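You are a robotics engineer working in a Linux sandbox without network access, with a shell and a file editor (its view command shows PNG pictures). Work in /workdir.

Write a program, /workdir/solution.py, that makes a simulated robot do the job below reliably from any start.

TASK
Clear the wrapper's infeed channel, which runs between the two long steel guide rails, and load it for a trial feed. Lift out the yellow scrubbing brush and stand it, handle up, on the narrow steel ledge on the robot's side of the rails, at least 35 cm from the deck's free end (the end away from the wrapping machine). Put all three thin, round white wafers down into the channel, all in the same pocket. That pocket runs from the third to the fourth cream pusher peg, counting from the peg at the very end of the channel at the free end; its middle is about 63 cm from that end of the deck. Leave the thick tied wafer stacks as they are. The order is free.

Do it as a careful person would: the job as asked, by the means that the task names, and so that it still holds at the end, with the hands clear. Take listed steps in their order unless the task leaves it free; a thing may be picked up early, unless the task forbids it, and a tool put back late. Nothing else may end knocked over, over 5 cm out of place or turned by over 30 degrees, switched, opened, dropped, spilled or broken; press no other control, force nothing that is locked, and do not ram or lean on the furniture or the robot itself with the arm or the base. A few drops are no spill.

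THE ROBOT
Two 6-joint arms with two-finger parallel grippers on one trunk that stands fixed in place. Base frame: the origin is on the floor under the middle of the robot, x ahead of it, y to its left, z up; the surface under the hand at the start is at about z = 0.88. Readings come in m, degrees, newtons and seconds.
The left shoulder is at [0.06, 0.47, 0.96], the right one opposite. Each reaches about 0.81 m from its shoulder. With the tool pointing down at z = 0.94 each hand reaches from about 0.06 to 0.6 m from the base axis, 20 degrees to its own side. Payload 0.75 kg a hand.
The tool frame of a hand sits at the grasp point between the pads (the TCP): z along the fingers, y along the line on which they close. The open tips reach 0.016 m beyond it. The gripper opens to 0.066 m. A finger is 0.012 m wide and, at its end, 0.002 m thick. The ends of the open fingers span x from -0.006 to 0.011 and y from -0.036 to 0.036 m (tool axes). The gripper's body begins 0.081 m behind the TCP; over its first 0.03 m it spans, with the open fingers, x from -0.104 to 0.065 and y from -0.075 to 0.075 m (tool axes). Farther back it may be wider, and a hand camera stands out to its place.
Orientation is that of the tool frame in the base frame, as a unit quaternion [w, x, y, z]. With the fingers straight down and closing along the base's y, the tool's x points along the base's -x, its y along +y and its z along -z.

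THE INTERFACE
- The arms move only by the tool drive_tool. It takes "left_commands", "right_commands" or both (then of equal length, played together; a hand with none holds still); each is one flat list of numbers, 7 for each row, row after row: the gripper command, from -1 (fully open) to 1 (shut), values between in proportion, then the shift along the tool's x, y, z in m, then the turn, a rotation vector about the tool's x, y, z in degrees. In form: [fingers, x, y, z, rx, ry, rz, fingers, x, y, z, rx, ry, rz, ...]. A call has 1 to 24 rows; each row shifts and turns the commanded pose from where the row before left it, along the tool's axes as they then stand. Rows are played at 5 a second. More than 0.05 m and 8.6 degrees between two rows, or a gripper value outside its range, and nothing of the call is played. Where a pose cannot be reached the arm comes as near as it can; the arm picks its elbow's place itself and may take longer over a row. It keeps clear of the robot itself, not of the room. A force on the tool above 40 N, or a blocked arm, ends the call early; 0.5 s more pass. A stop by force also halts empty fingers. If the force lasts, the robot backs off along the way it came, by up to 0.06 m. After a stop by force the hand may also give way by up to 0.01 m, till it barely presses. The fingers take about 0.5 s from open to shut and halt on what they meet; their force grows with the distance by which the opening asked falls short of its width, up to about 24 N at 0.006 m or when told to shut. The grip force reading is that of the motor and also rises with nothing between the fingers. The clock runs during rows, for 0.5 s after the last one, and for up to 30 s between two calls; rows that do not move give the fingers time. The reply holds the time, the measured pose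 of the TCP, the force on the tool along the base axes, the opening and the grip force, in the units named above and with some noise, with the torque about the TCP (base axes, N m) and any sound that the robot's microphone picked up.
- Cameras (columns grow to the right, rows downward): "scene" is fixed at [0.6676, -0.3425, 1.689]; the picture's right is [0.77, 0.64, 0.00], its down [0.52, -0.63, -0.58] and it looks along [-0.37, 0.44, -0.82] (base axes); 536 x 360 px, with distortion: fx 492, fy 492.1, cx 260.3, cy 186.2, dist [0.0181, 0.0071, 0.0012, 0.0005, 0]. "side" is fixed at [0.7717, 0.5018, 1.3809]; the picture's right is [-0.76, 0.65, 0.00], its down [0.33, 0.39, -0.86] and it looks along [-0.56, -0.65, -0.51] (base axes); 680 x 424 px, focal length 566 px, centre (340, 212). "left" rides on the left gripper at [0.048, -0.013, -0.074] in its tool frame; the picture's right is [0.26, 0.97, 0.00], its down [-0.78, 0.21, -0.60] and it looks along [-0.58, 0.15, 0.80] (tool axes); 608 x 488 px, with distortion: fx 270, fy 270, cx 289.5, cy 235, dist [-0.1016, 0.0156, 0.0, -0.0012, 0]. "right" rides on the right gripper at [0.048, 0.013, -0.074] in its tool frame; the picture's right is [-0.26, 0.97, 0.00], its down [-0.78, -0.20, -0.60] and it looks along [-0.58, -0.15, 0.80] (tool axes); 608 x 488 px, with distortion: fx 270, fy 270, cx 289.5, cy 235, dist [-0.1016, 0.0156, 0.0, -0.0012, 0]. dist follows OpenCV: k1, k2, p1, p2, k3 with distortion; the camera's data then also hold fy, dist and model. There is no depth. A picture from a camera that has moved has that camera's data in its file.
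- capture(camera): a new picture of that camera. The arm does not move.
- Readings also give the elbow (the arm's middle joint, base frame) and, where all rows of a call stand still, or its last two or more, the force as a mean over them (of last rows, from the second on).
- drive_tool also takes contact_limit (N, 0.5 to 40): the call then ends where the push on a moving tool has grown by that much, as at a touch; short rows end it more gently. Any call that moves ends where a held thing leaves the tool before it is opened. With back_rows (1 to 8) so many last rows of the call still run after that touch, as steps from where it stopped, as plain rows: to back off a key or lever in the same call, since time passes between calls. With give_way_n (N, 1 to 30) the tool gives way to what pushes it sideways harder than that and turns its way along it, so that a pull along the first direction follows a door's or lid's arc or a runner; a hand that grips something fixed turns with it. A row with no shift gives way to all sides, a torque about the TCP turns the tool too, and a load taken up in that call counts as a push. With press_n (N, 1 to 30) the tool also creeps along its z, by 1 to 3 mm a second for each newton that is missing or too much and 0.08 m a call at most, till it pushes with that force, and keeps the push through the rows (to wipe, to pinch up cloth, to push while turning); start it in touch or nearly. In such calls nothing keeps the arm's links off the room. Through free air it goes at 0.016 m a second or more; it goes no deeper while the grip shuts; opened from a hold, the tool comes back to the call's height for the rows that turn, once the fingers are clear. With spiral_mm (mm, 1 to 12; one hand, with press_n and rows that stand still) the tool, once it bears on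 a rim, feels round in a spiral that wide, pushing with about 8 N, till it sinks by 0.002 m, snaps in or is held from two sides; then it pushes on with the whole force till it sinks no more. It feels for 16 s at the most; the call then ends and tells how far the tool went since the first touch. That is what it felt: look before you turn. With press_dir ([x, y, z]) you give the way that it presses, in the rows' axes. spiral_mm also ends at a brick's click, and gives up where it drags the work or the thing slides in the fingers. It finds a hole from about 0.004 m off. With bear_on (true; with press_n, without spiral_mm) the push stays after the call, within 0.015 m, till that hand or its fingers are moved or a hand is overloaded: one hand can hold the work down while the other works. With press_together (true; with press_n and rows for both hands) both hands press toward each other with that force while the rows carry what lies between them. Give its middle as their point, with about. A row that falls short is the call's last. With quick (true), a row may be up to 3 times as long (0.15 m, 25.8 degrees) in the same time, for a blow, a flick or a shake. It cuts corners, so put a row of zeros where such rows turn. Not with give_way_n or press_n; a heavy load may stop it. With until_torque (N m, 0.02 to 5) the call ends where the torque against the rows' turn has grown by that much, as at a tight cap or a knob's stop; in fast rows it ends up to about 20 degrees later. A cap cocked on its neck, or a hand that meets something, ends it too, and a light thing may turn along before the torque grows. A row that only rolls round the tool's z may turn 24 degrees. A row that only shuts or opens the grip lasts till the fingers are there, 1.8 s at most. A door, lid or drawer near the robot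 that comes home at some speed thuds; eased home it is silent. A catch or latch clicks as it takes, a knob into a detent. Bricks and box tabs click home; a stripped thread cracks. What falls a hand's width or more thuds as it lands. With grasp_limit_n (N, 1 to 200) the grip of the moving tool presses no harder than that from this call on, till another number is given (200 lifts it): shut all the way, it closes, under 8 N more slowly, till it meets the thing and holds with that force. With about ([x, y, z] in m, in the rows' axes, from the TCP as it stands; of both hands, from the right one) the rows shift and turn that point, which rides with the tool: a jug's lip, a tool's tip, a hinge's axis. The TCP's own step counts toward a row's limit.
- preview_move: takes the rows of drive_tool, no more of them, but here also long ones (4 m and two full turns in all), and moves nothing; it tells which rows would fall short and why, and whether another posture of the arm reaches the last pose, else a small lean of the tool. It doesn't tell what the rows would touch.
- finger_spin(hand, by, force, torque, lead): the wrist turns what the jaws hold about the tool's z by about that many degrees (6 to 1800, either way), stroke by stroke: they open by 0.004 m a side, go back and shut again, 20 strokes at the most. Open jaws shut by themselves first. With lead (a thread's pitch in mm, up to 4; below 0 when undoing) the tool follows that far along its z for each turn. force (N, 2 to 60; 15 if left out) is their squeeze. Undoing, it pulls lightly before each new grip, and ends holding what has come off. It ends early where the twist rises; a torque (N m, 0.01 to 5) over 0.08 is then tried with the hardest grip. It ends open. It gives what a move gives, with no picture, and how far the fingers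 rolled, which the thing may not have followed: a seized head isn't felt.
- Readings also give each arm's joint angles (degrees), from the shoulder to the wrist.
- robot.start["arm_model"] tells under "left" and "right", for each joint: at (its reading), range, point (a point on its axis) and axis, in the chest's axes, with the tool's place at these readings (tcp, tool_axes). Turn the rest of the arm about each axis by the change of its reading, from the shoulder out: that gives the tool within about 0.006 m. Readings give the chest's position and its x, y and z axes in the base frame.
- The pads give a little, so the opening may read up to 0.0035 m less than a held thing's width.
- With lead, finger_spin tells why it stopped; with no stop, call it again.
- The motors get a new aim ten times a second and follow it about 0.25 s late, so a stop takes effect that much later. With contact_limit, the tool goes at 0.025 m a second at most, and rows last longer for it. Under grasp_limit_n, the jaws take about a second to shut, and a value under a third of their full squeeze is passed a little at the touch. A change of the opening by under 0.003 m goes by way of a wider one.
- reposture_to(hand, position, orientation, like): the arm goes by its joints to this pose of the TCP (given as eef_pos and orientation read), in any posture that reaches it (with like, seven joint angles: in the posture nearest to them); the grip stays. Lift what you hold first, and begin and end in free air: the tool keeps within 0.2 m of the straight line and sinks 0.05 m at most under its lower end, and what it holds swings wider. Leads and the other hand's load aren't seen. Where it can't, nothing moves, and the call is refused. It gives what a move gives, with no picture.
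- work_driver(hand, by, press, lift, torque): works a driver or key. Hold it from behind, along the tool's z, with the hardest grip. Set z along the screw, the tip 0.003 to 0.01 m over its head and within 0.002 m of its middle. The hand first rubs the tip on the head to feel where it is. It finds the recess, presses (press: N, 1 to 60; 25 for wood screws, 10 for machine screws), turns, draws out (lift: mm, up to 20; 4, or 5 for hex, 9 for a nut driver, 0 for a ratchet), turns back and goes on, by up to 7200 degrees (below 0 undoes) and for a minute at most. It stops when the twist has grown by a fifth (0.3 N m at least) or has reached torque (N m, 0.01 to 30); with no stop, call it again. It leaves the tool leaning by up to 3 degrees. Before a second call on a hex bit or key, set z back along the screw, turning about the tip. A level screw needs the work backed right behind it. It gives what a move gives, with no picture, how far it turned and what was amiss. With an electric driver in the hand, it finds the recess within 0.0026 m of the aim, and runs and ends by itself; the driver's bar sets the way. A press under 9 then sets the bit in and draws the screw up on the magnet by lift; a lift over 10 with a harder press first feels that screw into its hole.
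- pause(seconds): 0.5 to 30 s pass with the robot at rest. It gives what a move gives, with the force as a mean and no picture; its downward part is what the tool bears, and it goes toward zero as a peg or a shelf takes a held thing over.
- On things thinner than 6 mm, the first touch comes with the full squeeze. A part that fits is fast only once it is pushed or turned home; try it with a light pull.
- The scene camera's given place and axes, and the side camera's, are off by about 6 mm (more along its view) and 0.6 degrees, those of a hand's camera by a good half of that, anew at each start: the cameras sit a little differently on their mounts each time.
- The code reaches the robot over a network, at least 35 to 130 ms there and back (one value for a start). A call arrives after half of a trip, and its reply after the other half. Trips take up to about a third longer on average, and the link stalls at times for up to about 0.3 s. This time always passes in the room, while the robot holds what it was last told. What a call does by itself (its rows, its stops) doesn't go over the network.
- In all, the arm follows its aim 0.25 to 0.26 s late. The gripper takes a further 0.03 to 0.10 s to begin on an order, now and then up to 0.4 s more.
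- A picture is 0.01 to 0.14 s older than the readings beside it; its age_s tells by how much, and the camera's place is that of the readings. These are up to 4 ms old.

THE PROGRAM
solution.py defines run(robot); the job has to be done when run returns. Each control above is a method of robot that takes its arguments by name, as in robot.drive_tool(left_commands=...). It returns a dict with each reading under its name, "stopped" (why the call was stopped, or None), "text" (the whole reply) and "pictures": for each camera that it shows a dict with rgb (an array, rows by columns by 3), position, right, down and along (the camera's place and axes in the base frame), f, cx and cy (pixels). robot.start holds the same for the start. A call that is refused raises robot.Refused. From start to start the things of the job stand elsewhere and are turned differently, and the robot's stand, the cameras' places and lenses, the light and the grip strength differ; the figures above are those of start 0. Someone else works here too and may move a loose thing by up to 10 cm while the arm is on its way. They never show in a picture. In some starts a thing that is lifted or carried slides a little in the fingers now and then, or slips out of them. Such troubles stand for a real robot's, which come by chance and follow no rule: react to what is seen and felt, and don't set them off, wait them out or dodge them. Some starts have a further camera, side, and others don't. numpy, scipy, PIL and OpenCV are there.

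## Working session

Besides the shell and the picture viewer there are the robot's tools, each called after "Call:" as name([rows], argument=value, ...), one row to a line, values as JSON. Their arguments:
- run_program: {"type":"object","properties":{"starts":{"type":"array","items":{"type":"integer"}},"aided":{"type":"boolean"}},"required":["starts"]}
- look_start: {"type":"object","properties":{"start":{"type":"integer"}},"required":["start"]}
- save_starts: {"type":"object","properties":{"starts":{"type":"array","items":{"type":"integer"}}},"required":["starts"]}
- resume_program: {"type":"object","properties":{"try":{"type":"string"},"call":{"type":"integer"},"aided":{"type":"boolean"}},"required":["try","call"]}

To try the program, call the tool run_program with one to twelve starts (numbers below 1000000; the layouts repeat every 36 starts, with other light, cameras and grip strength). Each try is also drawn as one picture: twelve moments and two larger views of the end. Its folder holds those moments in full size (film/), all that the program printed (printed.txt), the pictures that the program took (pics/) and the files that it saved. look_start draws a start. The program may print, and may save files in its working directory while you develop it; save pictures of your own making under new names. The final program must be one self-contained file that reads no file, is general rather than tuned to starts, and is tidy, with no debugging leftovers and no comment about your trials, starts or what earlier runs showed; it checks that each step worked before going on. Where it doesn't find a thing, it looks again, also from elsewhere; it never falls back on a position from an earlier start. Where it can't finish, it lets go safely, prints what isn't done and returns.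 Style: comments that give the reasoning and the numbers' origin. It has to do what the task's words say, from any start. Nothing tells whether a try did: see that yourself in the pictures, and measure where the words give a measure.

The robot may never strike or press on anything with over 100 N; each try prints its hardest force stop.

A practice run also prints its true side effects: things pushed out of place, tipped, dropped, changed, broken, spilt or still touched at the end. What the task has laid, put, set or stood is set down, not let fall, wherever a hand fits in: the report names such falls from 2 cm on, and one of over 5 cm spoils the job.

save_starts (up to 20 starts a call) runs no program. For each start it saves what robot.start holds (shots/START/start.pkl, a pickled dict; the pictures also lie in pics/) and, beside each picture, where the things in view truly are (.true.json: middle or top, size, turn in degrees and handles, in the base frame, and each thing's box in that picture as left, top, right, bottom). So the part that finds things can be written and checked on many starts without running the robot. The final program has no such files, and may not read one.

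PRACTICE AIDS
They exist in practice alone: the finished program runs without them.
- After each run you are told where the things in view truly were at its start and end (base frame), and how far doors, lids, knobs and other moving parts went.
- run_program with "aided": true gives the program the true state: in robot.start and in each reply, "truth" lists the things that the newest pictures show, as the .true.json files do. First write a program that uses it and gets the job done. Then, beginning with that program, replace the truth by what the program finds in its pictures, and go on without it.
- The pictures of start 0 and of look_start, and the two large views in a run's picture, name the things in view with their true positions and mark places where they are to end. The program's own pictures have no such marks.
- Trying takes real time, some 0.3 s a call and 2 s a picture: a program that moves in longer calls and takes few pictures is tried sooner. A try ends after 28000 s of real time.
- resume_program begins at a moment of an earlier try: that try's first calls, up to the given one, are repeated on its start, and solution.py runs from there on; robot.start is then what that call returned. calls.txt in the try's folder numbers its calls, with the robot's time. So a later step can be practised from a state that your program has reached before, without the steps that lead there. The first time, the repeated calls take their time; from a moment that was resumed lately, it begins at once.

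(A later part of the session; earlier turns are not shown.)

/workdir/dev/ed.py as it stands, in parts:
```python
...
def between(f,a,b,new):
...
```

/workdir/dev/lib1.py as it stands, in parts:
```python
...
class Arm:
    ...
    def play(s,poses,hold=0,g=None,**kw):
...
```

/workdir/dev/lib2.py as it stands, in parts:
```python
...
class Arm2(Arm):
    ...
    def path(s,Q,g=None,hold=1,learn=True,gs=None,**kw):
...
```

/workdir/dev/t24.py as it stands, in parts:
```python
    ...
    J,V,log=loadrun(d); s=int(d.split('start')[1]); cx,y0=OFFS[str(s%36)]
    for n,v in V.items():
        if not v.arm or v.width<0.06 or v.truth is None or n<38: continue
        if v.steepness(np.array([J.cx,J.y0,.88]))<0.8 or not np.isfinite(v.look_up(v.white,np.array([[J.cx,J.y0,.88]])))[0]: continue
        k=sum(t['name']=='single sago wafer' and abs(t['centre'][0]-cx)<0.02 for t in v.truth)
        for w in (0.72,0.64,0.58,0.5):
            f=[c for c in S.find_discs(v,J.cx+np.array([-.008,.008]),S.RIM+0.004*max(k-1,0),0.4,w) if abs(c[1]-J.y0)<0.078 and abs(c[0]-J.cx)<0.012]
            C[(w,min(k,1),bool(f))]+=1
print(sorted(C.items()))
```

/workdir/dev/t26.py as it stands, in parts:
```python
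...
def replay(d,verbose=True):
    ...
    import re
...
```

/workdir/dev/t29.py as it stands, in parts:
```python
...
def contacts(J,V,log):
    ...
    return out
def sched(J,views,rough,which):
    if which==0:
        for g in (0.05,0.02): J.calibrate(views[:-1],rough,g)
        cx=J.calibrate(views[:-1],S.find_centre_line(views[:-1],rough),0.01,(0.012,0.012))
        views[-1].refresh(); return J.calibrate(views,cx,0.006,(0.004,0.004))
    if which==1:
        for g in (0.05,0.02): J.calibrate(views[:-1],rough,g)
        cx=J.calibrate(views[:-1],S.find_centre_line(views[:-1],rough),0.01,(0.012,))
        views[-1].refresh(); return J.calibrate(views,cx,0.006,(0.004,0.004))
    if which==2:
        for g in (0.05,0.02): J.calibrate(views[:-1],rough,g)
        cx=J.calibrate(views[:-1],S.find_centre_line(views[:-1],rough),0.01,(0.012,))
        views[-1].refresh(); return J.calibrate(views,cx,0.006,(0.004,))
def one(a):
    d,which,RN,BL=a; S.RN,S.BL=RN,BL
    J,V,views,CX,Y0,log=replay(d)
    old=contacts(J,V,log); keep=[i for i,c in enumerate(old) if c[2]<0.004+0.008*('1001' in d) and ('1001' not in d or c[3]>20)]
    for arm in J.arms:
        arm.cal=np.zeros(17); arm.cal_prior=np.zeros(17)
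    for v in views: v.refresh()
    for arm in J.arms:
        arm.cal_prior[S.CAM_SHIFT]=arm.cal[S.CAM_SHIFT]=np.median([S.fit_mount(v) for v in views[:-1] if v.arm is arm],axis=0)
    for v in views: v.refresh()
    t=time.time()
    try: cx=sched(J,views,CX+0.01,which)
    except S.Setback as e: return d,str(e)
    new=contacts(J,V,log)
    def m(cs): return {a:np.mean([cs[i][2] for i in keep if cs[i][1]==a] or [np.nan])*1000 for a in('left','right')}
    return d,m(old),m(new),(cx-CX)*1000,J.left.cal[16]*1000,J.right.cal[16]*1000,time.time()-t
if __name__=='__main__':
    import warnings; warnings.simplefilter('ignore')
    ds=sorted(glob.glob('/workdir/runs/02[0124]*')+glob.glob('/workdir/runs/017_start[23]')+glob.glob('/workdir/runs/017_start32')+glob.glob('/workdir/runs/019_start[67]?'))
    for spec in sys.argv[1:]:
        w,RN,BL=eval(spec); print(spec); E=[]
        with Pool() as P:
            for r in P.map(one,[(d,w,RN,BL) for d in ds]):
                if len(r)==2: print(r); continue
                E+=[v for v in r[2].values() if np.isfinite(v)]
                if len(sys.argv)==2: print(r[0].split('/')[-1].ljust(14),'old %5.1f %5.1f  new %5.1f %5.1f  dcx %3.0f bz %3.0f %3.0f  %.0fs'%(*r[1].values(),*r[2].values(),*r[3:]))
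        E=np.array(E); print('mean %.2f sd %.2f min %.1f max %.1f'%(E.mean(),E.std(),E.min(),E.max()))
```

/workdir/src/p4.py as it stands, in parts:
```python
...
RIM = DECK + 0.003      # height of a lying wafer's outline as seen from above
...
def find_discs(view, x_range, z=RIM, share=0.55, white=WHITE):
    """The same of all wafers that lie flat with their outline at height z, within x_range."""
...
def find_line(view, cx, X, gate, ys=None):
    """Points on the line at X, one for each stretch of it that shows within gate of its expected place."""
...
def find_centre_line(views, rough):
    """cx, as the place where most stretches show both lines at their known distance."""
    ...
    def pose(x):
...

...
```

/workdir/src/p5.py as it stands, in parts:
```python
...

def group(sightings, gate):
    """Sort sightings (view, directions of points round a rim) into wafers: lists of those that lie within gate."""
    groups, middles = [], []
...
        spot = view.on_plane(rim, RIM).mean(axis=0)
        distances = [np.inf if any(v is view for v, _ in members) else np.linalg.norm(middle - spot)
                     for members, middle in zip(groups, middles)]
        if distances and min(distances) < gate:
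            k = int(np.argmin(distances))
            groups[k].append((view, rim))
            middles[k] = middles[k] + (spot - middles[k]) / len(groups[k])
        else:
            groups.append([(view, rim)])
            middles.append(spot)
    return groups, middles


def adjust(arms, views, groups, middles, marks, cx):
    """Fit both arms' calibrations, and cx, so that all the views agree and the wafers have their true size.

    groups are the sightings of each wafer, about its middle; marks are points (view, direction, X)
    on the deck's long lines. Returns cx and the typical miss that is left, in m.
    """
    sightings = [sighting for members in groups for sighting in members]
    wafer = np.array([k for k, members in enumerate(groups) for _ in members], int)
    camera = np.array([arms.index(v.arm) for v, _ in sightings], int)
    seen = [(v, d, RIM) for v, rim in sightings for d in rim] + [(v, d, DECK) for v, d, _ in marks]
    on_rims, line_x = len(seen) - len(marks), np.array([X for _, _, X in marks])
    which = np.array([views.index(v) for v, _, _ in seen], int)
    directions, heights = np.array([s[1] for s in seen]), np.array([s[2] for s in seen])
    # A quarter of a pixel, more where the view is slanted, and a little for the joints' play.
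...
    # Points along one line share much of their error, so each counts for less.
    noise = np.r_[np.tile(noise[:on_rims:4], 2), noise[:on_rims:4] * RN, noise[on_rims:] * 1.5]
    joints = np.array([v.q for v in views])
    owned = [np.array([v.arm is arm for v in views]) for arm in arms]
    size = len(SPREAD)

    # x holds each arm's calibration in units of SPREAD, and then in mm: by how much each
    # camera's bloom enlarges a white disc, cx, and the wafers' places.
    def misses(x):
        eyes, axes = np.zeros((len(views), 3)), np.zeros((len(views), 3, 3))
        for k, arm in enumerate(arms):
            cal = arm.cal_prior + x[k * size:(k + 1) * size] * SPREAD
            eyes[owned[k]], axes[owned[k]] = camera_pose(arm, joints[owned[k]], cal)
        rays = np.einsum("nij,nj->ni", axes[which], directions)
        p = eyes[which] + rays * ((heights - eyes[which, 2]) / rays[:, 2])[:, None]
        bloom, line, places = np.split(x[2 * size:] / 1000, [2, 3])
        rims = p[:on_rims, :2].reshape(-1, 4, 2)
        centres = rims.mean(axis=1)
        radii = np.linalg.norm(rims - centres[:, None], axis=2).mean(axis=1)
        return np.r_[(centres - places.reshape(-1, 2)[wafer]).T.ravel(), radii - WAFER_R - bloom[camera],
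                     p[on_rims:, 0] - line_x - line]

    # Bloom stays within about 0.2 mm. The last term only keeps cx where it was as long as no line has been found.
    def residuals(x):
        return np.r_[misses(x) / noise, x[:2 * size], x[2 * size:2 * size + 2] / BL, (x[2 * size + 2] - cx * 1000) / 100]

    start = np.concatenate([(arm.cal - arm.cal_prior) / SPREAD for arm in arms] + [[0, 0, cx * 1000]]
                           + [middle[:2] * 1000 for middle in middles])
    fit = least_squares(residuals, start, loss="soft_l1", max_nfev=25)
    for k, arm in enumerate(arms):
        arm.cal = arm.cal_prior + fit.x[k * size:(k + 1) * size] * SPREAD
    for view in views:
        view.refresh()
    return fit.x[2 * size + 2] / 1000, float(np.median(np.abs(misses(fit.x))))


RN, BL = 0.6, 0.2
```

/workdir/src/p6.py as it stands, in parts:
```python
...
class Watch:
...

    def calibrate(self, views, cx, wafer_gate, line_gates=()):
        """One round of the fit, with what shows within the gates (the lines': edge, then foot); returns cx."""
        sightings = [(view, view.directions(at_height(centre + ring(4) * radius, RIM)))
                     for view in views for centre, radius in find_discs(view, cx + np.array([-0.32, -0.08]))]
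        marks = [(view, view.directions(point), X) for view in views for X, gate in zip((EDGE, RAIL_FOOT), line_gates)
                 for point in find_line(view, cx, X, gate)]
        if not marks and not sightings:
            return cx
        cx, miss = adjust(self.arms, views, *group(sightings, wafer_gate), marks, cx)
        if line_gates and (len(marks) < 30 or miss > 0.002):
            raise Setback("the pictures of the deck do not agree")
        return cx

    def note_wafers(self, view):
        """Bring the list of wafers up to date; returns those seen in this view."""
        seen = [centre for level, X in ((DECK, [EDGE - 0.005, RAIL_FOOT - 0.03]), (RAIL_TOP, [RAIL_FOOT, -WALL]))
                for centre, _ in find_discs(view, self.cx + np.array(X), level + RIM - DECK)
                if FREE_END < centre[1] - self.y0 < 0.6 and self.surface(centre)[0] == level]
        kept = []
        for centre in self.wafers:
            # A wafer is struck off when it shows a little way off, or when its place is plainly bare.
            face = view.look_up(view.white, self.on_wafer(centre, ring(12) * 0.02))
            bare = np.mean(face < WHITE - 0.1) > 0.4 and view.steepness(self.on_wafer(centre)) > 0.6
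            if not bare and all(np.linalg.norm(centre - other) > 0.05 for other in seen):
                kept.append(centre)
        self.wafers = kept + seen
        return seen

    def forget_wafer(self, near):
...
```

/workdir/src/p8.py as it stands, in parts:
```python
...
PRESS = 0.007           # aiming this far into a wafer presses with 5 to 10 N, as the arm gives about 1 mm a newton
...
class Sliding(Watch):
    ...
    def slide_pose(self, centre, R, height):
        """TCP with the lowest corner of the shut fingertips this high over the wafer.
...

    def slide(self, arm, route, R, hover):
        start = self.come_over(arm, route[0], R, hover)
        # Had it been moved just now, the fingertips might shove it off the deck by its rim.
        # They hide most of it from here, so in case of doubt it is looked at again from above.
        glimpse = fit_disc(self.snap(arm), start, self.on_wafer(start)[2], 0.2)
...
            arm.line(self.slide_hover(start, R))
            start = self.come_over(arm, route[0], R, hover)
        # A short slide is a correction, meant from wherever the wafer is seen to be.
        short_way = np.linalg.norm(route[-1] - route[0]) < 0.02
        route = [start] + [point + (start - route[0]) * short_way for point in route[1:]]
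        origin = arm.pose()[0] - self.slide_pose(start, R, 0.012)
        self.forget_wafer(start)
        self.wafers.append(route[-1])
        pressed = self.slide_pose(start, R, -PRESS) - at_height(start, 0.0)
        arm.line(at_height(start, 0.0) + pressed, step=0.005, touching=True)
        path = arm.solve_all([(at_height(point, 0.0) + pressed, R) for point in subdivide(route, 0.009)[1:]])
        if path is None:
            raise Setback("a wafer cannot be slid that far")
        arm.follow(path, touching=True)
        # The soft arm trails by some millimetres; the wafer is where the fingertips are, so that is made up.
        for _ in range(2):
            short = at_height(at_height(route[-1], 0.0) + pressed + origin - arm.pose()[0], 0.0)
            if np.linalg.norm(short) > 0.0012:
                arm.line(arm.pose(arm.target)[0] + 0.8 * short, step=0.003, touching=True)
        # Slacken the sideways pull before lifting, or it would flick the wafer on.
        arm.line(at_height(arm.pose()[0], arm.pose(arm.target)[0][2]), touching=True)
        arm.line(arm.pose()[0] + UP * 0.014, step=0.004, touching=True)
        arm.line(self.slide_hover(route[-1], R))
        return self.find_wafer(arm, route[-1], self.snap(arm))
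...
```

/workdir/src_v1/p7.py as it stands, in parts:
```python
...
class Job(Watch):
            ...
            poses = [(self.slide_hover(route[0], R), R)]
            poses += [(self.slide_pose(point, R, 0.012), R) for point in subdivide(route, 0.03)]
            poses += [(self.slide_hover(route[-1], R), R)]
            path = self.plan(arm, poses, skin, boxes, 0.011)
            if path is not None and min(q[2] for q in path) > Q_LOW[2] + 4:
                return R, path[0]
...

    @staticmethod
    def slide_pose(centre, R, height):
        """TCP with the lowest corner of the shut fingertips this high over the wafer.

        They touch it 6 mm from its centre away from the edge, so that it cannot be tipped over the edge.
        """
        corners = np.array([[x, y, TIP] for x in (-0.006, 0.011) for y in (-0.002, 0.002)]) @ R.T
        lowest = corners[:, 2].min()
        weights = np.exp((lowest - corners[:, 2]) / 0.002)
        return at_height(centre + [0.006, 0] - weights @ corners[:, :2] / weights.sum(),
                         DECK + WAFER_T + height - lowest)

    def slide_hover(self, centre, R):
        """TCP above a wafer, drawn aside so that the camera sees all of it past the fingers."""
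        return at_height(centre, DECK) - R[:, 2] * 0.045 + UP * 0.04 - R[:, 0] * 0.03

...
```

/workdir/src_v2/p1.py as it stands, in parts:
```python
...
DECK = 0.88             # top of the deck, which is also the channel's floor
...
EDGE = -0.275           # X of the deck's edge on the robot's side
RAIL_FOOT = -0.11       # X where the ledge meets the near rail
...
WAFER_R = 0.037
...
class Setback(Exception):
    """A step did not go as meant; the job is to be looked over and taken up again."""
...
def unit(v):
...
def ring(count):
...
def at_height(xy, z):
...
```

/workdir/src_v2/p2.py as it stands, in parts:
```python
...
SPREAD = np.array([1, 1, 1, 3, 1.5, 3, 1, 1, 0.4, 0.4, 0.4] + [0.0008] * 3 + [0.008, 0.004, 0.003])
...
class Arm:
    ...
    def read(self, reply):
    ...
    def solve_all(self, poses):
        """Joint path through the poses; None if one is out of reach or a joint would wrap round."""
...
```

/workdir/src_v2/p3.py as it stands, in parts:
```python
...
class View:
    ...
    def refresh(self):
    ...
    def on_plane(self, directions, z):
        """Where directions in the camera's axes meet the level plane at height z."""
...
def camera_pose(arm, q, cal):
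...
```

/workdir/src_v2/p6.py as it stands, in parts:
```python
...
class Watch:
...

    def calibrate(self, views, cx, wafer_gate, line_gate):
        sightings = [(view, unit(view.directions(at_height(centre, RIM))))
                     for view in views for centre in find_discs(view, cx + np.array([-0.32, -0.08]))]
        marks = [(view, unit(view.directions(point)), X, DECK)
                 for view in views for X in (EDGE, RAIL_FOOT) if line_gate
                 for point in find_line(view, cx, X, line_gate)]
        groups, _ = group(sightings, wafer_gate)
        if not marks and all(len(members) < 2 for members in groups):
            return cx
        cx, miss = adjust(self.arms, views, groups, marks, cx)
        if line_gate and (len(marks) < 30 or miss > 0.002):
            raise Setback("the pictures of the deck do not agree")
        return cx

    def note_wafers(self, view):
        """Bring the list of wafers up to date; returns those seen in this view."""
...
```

```bash
cd /workdir; sed -i 's/if line_gates and (len(marks) < 30 or miss > 0.002):/if line_gates and (len(marks) < 15 * len(line_gates) or miss > 0.002):/' src/p6.py; cd dev; export OMP_NUM_THREADS=1 OPENBLAS_NUM_THREADS=1; python3 t29.py "0,0.6,0.2" "1,0.6,0.2" "2,0.6,0.2" "1,0.6,0.1" "2,0.6,0.1"; cat > t30.py <<'E'
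from t29 import *
d='/workdir/runs/'+sys.argv[1]
J,V,views,CX,Y0,log=replay(d)
cx=sched(J,views,CX,int(sys.argv[2]))
print(cx,CX,[a.cal.round(3) for a in J.arms])
for v in views:
    n=[k for k in V if V[k] is v][0]
    ds=S.find_discs(v,cx+np.array([-0.32,-0.08]))
    e=S.find_line(v,cx,S.EDGE,0.012); f=S.find_line(v,cx,S.RAIL_FOOT,0.012)
    print(n,v.arm.name[0],v.eye.round(2),' '.join('(%.1f %.1f r%.1f)'%(*(c*1000),r*1000) for c,r in ds),'E',((e[:,0]-cx-S.EDGE)*1000).round(1),'F',((f[:,0]-cx-S.RAIL_FOOT)*1000).round(1))
print([(n,a,round(z*1000,1),f) for n,a,z,f in contacts(J,V,log)])
E
python3 t30.py 020_start12 1
```

```text
0,0.6,0.2
mean -0.05 sd 1.98 min -5.4 max 7.3
1,0.6,0.2
mean -0.42 sd 1.08 min -4.8 max 0.5
2,0.6,0.2
mean -0.44 sd 0.72 min -2.8 max 0.8
1,0.6,0.1
mean -0.45 sd 1.07 min -4.6 max 0.5
2,0.6,0.1
mean -0.48 sd 0.73 min -2.8 max 0.9
0.6033993157797424 0.6000000000000001 [array([-0.811, -0.611,  0.262,  2.538, -0.585,  1.141,  0.229,  1.699,  0.045, -0.003, -0.099,  0.003,  0.   , -0.002,  0.004, -0.001,  0.   ]), array([ 0.076, -0.009, -0.447, -0.278, -1.412,  0.304,  0.642,  0.297,  0.167,  0.173, -0.059,  0.   ,  0.003, -0.001, -0.004,  0.001, -0.   ])]
5 l [0.35 0.42 1.2 ]  E [ 0.   0.   0.   0.   0.   9.   0.3  0.   0.  -0.2 -0.2  0.3 -0.2] F [ 0.   0.8  0.8 -2.7]
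7 l [0.45 0.25 1.14]  E [] F [4.3 4.3 4.3 4.3 4.  0.  0. ]
9 l [0.36 0.15 1.19] (382.4 -87.8 r36.4) (376.3 60.1 r36.4) E [-0.2 -0.2 -0.2  0.  -0.2 -0.2 -0.7 -0.2  0.   0.  -0.2 -0.7 -0.2] F [0.8 0.8 0.5]
11 l [0.31 0.06 1.16] (375.6 56.8 r36.3) (382.7 -91.5 r36.7) E [-0.5 -0.7 -0.7 -0.7 -0.2 -0.5] F [0.5 0.8 0.5 0.5 0.3 0.  0. ]
13 l [0.39 0.13 1.1 ] (381.6 -89.9 r36.4) (393.5 -217.7 r36.3) (376.0 57.2 r36.3) E [0.3 0. ] F [-0.2  0.5  0.5  0.5]
15 l [0.39 0.12 1.09] (376.6 58.2 r36.1) (382.2 -88.7 r36.1) (393.7 -216.4 r36.4) E [0.5] F [0.  0.  0.5 0.3 1.5]
17 l [0.33 0.1  1.12] (393.9 -217.5 r36.6) (375.9 59.2 r36.0) E [-1.5  0.   0. ] F [ 0.3  0.3  0.3  0.3  0.3  0.   0.  -4.2]
19 l [0.45 0.13 1.15] (393.8 -217.9 r36.6) (381.9 -89.7 r36.3) (376.0 58.1 r36.2) E [ 0.8  0.5  0.3  0.3  0.  -0.2] F [-4.   0.8  0.5  0.3  0.5  0.3]
23 r [ 0.35 -0.41  1.2 ] (394.8 -219.0 r37.0) (382.1 -89.3 r37.6) E [-0.7 -1.  -0.7 -1.  -0.5  0.5 -0.5 -0.2 -0.5 -0.2] F [2.5 2.8 2.3 0.3]
25 r [ 0.45 -0.24  1.14]  E [] F [2.8 3.  3.5 3.5 3.3]
27 r [ 0.35 -0.14  1.18] (376.4 57.9 r36.5) (382.4 -90.0 r36.7) (394.3 -218.5 r36.8) E [-0.5  0.  -0.5 -0.5 -0.7 -0.2 -0.2 -0.2  0.3  0.   0.8] F [2.  1.5 1.3]
29 r [ 0.31 -0.05  1.15] (376.3 59.8 r36.4) E [ 0.  11.5 -0.2 -0.5 -7.7] F [ 1.3  0.8  0.5 -0.2 -0.5  0.   0. ]
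31 r [ 0.38 -0.12  1.1 ] (376.2 58.4 r36.3) E [ 0.3 -0.7] F [-0.2 -0.5 -0.7 -1. ]
33 r [ 0.38 -0.12  1.09] (376.4 58.1 r36.4) (382.4 -88.4 r36.0) E [0.3] F [ 0.8  0.   0.  -0.5]
35 r [ 0.32 -0.1   1.12] (382.2 -89.5 r36.3) (376.0 57.5 r36.6) E [-0.7  0.5] F [-4.2  0.3  0.3  0.   0.3  0.   0.   0. ]
37 r [ 0.44 -0.13  1.15] (376.0 58.5 r36.6) (382.0 -88.5 r36.3) E [-1.  -0.5  0.   0.3 -0.2] F [ 1.3  1.   1.3  1.   0.8  0.5  0.5 -3.5]
40 r [ 0.39 -0.5   1.18]  E [ 0.3  0.3 -0.2 -0.5  0.   0.   0.5  0.  -0.5] F [ 1.3 -1.   1.5]
42 r [ 0.58 -0.46  1.18]  E [1.3 1.3] F []
44 r [ 0.39 -0.71  1.18]  E [0.3 0.3 0.3] F []
[(53, 'right', np.float64(17.0), 5.9), (56, 'right', np.float64(-1.3), 14.3), (87, 'right', np.float64(9.8), 2.9), (92, 'right', np.float64(-4.7), 7.7)]
```

```bash
cd /workdir; python3 - <<'E'
import sys; sys.path.insert(0,'dev'); from ed import *
sub('p5','bloom, line, places = np.split(x[2 * size:] / 1000, [2, 3])','bloom, foot, line, places = np.split(x[2 * size:] / 1000, [2, 3, 4])')
sub('p5','- line_x - line]','- line_x - line - foot * (line_x == RAIL_FOOT)]')
sub('p5','x[2 * size:2 * size + 2] / BL, (x[2 * size + 2] - cx * 1000) / 100]','(x[2 * size:2 * size + 4] - [0, 0, 0, cx * 1000]) / [BL, BL, FO, 100]]')
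sub('p5','[[0, 0, cx * 1000]]','[[0, 0, 0, cx * 1000]]')
sub('p5','return fit.x[2 * size + 2] / 1000','return fit.x[2 * size + 3] / 1000')
sub('p5','noise[on_rims:] * 1.5]','noise[on_rims:] * np.where(line_x == EDGE, 1.5, FN)]')
sub('p5','RN, BL = 0.6, 0.2','RN, BL, FO, FN = 0.6, 0.2, 3, 3')
sub('/workdir/dev/t29.py','d,which,RN,BL=a; S.RN,S.BL=RN,BL','d,which,RN,BL,FO,FN=a; S.RN,S.BL,S.FO,S.FN=RN,BL,FO,FN')
sub('/workdir/dev/t29.py','w,RN,BL=eval(spec); print(spec); E=[]','par=eval(spec); print(spec); E=[]; XY=[]')
sub('/workdir/dev/t29.py','(d,w,RN,BL) for','(d,*par) for')
sub('/workdir/dev/t29.py','''    return d,m(old),m(new),''','''    errs=[]
    for n,v in V.items():
        if v.arm and v not in views and v.truth and v.width<0.001 and v.eye[2]<1.05 and v.eye[2]>0.97:
            v.refresh(); W=[np.array(t['centre']) for t in v.truth if t['name']=='single sago wafer' and 'centre' in t]
            for c,r in S.find_discs(v,cx+np.array([-0.32,-0.08])):
                w=min(W,key=lambda w:np.linalg.norm(w[:2]-c),default=None)
                if w is not None and np.linalg.norm(c-v.eye[:2])<0.12: errs.append(((c[0]-cx)-(w[0]-CX))*1000)
    return d,m(old),m(new),errs,''')
sub('/workdir/dev/t29.py','''np.isfinite(v)]''','''np.isfinite(v)]; XY+=r[3]''')
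sub('/workdir/dev/t29.py','*r[3:]))','*r[4:]),np.round(r[3]))')
sub('/workdir/dev/t29.py',"E.max()))","E.max()),'X err n %d mean %.2f sd %.2f max %.1f'%(len(XY),np.mean(XY),np.std(XY),np.abs(XY).max()))")
E
cd dev; export OMP_NUM_THREADS=1 OPENBLAS_NUM_THREADS=1; python3 t29.py "2,0.6,0.2,3,3" "1,0.6,0.2,3,1.5" "1,0.6,0.2,3,3" "0,0.6,0.2,3,3" "1,0.6,0.2,0.01,1.5"
```

```text
2,0.6,0.2,3,3
mean -0.44 sd 0.72 min -2.8 max 0.8 X err n 257 mean 0.74 sd 0.66 max 3.0
1,0.6,0.2,3,1.5
mean -0.51 sd 0.64 min -2.7 max 0.5 X err n 254 mean 0.72 sd 0.58 max 2.6
1,0.6,0.2,3,3
mean -0.45 sd 0.64 min -2.7 max 0.4 X err n 257 mean 0.73 sd 0.62 max 3.0
0,0.6,0.2,3,3
mean -0.45 sd 0.66 min -2.8 max 0.5 X err n 256 mean 0.72 sd 0.62 max 3.0
1,0.6,0.2,0.01,1.5
mean -0.42 sd 1.08 min -4.8 max 0.5 X err n 254 mean 0.79 sd 0.65 max 2.8
```

```bash
cd /workdir; python3 - <<'E'
import sys; sys.path.insert(0,'dev'); from ed import *
between('p5','def group(',None,'''def group(sightings, gate):
    """Sort sightings (view, directions of four points round a rim) into wafers: lists of those within gate."""
    groups, middles = [], []
    for view, rim in sorted(sightings, key=lambda s: (s[0].axes @ unit(s[1][0]))[2]):    # steepest first
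        spot = view.on_plane(rim, RIM).mean(axis=0)
        distances = [np.inf if any(v is view for v, _ in members) else np.linalg.norm(middle - spot)
                     for members, middle in zip(groups, middles)]
        if distances and min(distances) < gate:
            k = int(np.argmin(distances))
            groups[k].append((view, rim))
            middles[k] = middles[k] + (spot - middles[k]) / len(groups[k])
        else:
            groups.append([(view, rim)])
            middles.append(spot)
    return groups, middles


def adjust(arms, views, groups, middles, marks, cx):
    """Fit both arms' calibrations, and cx, so that all the views agree and the wafers have their true size.

    groups are the sightings of each wafer, about its middle; marks are points (view, direction, X)
    on the deck's long lines. Returns cx and the typical miss that is left, in m.
    """
    sightings = [sighting for members in groups for sighting in members]
    wafer = np.array([k for k, members in enumerate(groups) for _ in members], int)
    camera = np.array([arms.index(v.arm) for v, _ in sightings], int)
    seen = [(v, d, RIM) for v, rim in sightings for d in rim] + [(v, d, DECK) for v, d, _ in marks]
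    on_rims, line_x = 4 * len(sightings), np.array([X for _, _, X in marks])
    which = np.array([views.index(v) for v, _, _ in seen], int)
    directions, heights = np.array([s[1] for s in seen]), np.array([s[2] for s in seen])
    # A quarter of a pixel, more where the view is slanted, and a little for the joints' play.
    noise = np.array([0.0003 + (v.eye[2] - z) / v.K[0, 0] * 0.25 / (v.axes @ unit(d))[2] ** 2 for v, d, z in seen])
    # A radius is free of that play. Points along one line share much of their error, so each counts for less.
    noise = np.r_[np.outer([1, 1, 0.6], noise[:on_rims:4]).ravel(),
                  noise[on_rims:] * np.where(line_x == EDGE, 1.5, 2.5)]
    joints = np.array([v.q for v in views])
    owned = [np.array([v.arm is arm for v in views]) for arm in arms]
    size = len(SPREAD)

    # The unknowns are each arm's calibration in units of SPREAD, and then in mm: how much too large each
    # camera shows a white disc, how far off the rail's foot shows among its mirror images, cx, and the wafers.
    def misses(x):
        eyes, axes = np.zeros((len(views), 3)), np.zeros((len(views), 3, 3))
        for k, arm in enumerate(arms):
            cal = arm.cal_prior + x[k * size:(k + 1) * size] * SPREAD
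            eyes[owned[k]], axes[owned[k]] = camera_pose(arm, joints[owned[k]], cal)
        rays = np.einsum("nij,nj->ni", axes[which], directions)
        p = eyes[which] + rays * ((heights - eyes[which, 2]) / rays[:, 2])[:, None]
        bloom, foot, line, places = np.split(x[2 * size:] / 1000, [2, 3, 4])
        rims = p[:on_rims, :2].reshape(-1, 4, 2)
        centres = rims.mean(axis=1)
        radii = np.linalg.norm(rims - centres[:, None], axis=2).mean(axis=1)
        return np.r_[(centres - places.reshape(-1, 2)[wafer]).T.ravel(),
                     radii - WAFER_R - bloom[camera],
                     p[on_rims:, 0] - line_x - line - foot * (line_x == RAIL_FOOT)]

    # A quarter of a pixel of bloom is 0.2 mm. The loose hold on cx only tells while no line has been found.
    expected = np.r_[np.zeros(2 * size + 3), cx * 1000]
    spread = np.r_[np.ones(2 * size), 0.2, 0.2, 3, 100]
    start = np.concatenate([(arm.cal - arm.cal_prior) / SPREAD for arm in arms] + [expected[-4:]]
                           + [middle[:2] * 1000 for middle in middles])
    fit = least_squares(lambda x: np.r_[misses(x) / noise, (x[:len(spread)] - expected) / spread],
                        start, loss="soft_l1", max_nfev=25)
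    for k, arm in enumerate(arms):
        arm.cal = arm.cal_prior + fit.x[k * size:(k + 1) * size] * SPREAD
    for view in views:
        view.refresh()
    return fit.x[2 * size + 3] / 1000, float(np.median(np.abs(misses(fit.x))))
''')
between('p6','    def calibrate(self','    def note_wafers','''    def calibrate(self, views, cx, wafer_gate, line_gate):
        """One round of the fit, with the wafers and lines that agree to within these gates; returns cx."""
        sightings = [(view, view.directions(at_height(centre + ring(4) * radius, RIM)))
                     for view in views for centre, radius in find_discs(view, cx + np.array([-0.32, -0.08]))]
        marks = [(view, view.directions(point), X)
                 for view in views for X in (EDGE, RAIL_FOOT) if line_gate
                 for point in find_line(view, cx, X, line_gate)]
        if not marks and not sightings:
            return cx
        cx, miss = adjust(self.arms, views, *group(sightings, wafer_gate), marks, cx)
        if line_gate and (len(marks) < 30 or miss > 0.002):
            raise Setback("the pictures of the deck do not agree")
        return cx

''')
between('p8','        self.forget_wafer(start)\n','        path = arm.solve_all([(at_height(point, 0.0) + pressed','''        pressed = self.press(arm, self.slide_pose(start, R, 0.0)) - at_height(start, 0.0)
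''')
sub('p8','''            raise Setback("a wafer cannot be slid that far")
''','''            raise Setback("a wafer cannot be slid that far")
        self.forget_wafer(start)
        self.wafers.append(route[-1])
''')
sub('p8','''    def slide(self, arm, route, R, hover):
''','''    @staticmethod
    def press(arm, touch):
        """Press the fingertips on a wafer that they should meet about this TCP; returns the aim that does it."""
        arm.line(touch, step=0.005, touching=True)
        # The aim is set from the height that they have got to, till they sink no farther.
        for _ in range(3):
            height = arm.pose()[0][2]
            pressed = at_height(touch, height - PRESS)
            arm.line(pressed, step=0.005, touching=True)
            if height - arm.pose()[0][2] < 0.002:
                break
        return pressed

    def slide(self, arm, route, R, hover):
''')
s=open('/workdir/dev/t29.py').read()
a=s.index('def sched'); b=s.index('def one')
s=s[:a]+'''def sched(J,views,rough,which):
    for g in (0.05,0.02): J.calibrate(views[:-1],rough,g,None)
    cx=J.calibrate(views[:-1],S.find_centre_line(views[:-1],rough),0.01,0.012)
    views[-1].refresh(); return J.calibrate(views,cx,0.006,0.004)
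'''+s[b:]
open('/workdir/dev/t29.py','w').write(s)
E
sed -n 98,145p src/p8.py; cd dev;  export OMP_NUM_THREADS=1 OPENBLAS_NUM_THREADS=1; python3 t29.py "0,0,0,0,0" | cut -c1-90; cd ..; dev/mk.sh
```

```text
        return centre

    @staticmethod
    def press(arm, touch):
        """Press the fingertips on a wafer that they should meet about this TCP; returns the aim that does it."""
        arm.line(touch, step=0.005, touching=True)
        # The aim is set from the height that they have got to, till they sink no farther.
        for _ in range(3):
            height = arm.pose()[0][2]
            pressed = at_height(touch, height - PRESS)
            arm.line(pressed, step=0.005, touching=True)
            if height - arm.pose()[0][2] < 0.002:
                break
        return pressed

    def slide(self, arm, route, R, hover):
        start = self.come_over(arm, route[0], R, hover)
        # Had it been moved just now, the fingertips might shove it off the deck by its rim.
        # They hide most of it from here, so in case of doubt it is looked at again from above.
        glimpse = fit_disc(self.snap(arm), start, self.on_wafer(start)[2], 0.2)
        if glimpse is None or np.linalg.norm(glimpse[0] - start) > 0.008:
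            arm.line(self.slide_hover(start, R))
            start = self.come_over(arm, route[0], R, hover)
        # A short slide is a correction, meant from wherever the wafer is seen to be.
        short_way = np.linalg.norm(route[-1] - route[0]) < 0.02
        route = [start] + [point + (start - route[0]) * short_way for point in route[1:]]
        origin = arm.pose()[0] - self.slide_pose(start, R, 0.012)
        pressed = self.press(arm, self.slide_pose(start, R, 0.0)) - at_height(start, 0.0)
        path = arm.solve_all([(at_height(point, 0.0) + pressed, R) for point in subdivide(route, 0.009)[1:]])
        if path is None:
            raise Setback("a wafer cannot be slid that far")
        self.forget_wafer(start)
        self.wafers.append(route[-1])
        arm.follow(path, touching=True)
        # The soft arm trails by some millimetres; the wafer is where the fingertips are, so that is made up.
        for _ in range(2):
            short = at_height(at_height(route[-1], 0.0) + pressed + origin - arm.pose()[0], 0.0)
            if np.linalg.norm(short) > 0.0012:
                arm.line(arm.pose(arm.target)[0] + 0.8 * short, step=0.003, touching=True)
        # Slacken the sideways pull before lifting, or it would flick the wafer on.
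        arm.line(at_height(arm.pose()[0], arm.pose(arm.target)[0][2]), touching=True)
        arm.line(arm.pose()[0] + UP * 0.014, step=0.004, touching=True)
        arm.line(self.slide_hover(route[-1], R))
        return self.find_wafer(arm, route[-1], self.snap(arm))


class WaferWork(Sliding):
    """Brings a wafer to the edge, pinches it there and lays it in the pocket."""
0,0,0,0,0
017_start2     old   nan   0.5  new   nan   0.6  dcx   3 bz   0  -0  2s []
017_start3     old   0.3  -0.1  new  -0.2  -0.2  dcx   1 bz   3   2  2s []
017_start32    old   nan   nan  new   nan   nan  dcx   1 bz   0  -0  2s []
019_start68    old   nan   nan  new   nan   nan  dcx   1 bz   1   0  2s []
019_start70    old   nan   nan  new   nan   nan  dcx   0 bz  -2  -1  2s []
020_start0     old   nan   nan  new   nan   nan  dcx  -1 bz  -0  -0  2s []
020_start1     old   nan   nan  new   nan   nan  dcx   2 bz   2   2  2s []
020_start12    old   nan  -5.6  new   nan  -0.8  dcx   3 bz   3   0  2s [ 1.  0.  1. -0.  
020_start15    old   nan   nan  new   nan   nan  dcx  -4 bz   2   1  2s []
020_start17    old   nan   nan  new   nan   nan  dcx  -2 bz   2  -0  2s []
020_start25    old   nan  -0.2  new   nan  -0.3  dcx  -4 bz  -1   2  2s [ 0. -0.]
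020_start3     old   nan   nan  new   nan   nan  dcx   1 bz   2   2  2s []
020_start6     old   nan  -1.6  new   nan  -2.6  dcx  -4 bz  -1   2  2s [1. 1.]
021_start29    old   nan   0.4  new   nan   0.1  dcx  11 bz  -2   0  2s [ 1.  1.  0.  0. -
021_start32    old   0.0   nan  new  -0.9   nan  dcx   1 bz   0   1  2s [ 1.  0.  1.  1. -
021_start34    old  -0.4   nan  new   0.1   nan  dcx   0 bz   0  -1  2s [-0.  0.  1.  1.  
021_start41    old   nan   0.1  new   nan  -0.2  dcx   4 bz   2  -1  3s [ 1.  1.  1.  0.  
021_start44    old   nan   0.2  new   nan   0.3  dcx  -4 bz   2  -0  2s [ 1.  1.  2.  1.  
021_start5     old   nan  -0.4  new   nan  -1.1  dcx   4 bz  -0  -0  3s [ 0.  0.  0.  1. -
021_start65    old   nan   2.8  new   nan   0.1  dcx  10 bz  -1   0  3s [-1. -1.  0.  1.  
021_start8     old  -0.6  -0.5  new  -0.8  -0.5  dcx  -4 bz   1   0  3s [ 0.  1.  2.  2.  
022_start0     old  -0.2   0.3  new  -0.7  -0.4  dcx  -1 bz  -0  -1  3s [ 0.  1.  2.  2.  
022_start13    old   nan   0.2  new   nan  -0.2  dcx   4 bz   1   1  3s [ 1.  1.  1.  1.  
022_start17    old   0.3  -0.4  new  -0.5  -1.1  dcx  -2 bz   2  -0  3s [0. 1. 1. 1. 1. 1.
022_start23    old   0.0   nan  new  -0.2   nan  dcx  -4 bz   2   1  3s [ 1.  2.  2.  1.  
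022_start25    old  -1.0  -0.0  new  -1.0  -0.2  dcx  -4 bz  -1   1  3s [ 0. -0.  1.  1.  
024_start1001  old   nan   7.8  new   nan   0.4  dcx  11 bz  -1   1  3s [ 1.  1.  1.  1.  
mean -0.43 sd 0.64 min -2.6 max 0.6 X err n 261 mean 0.73 sd 0.62 max 3.0
```

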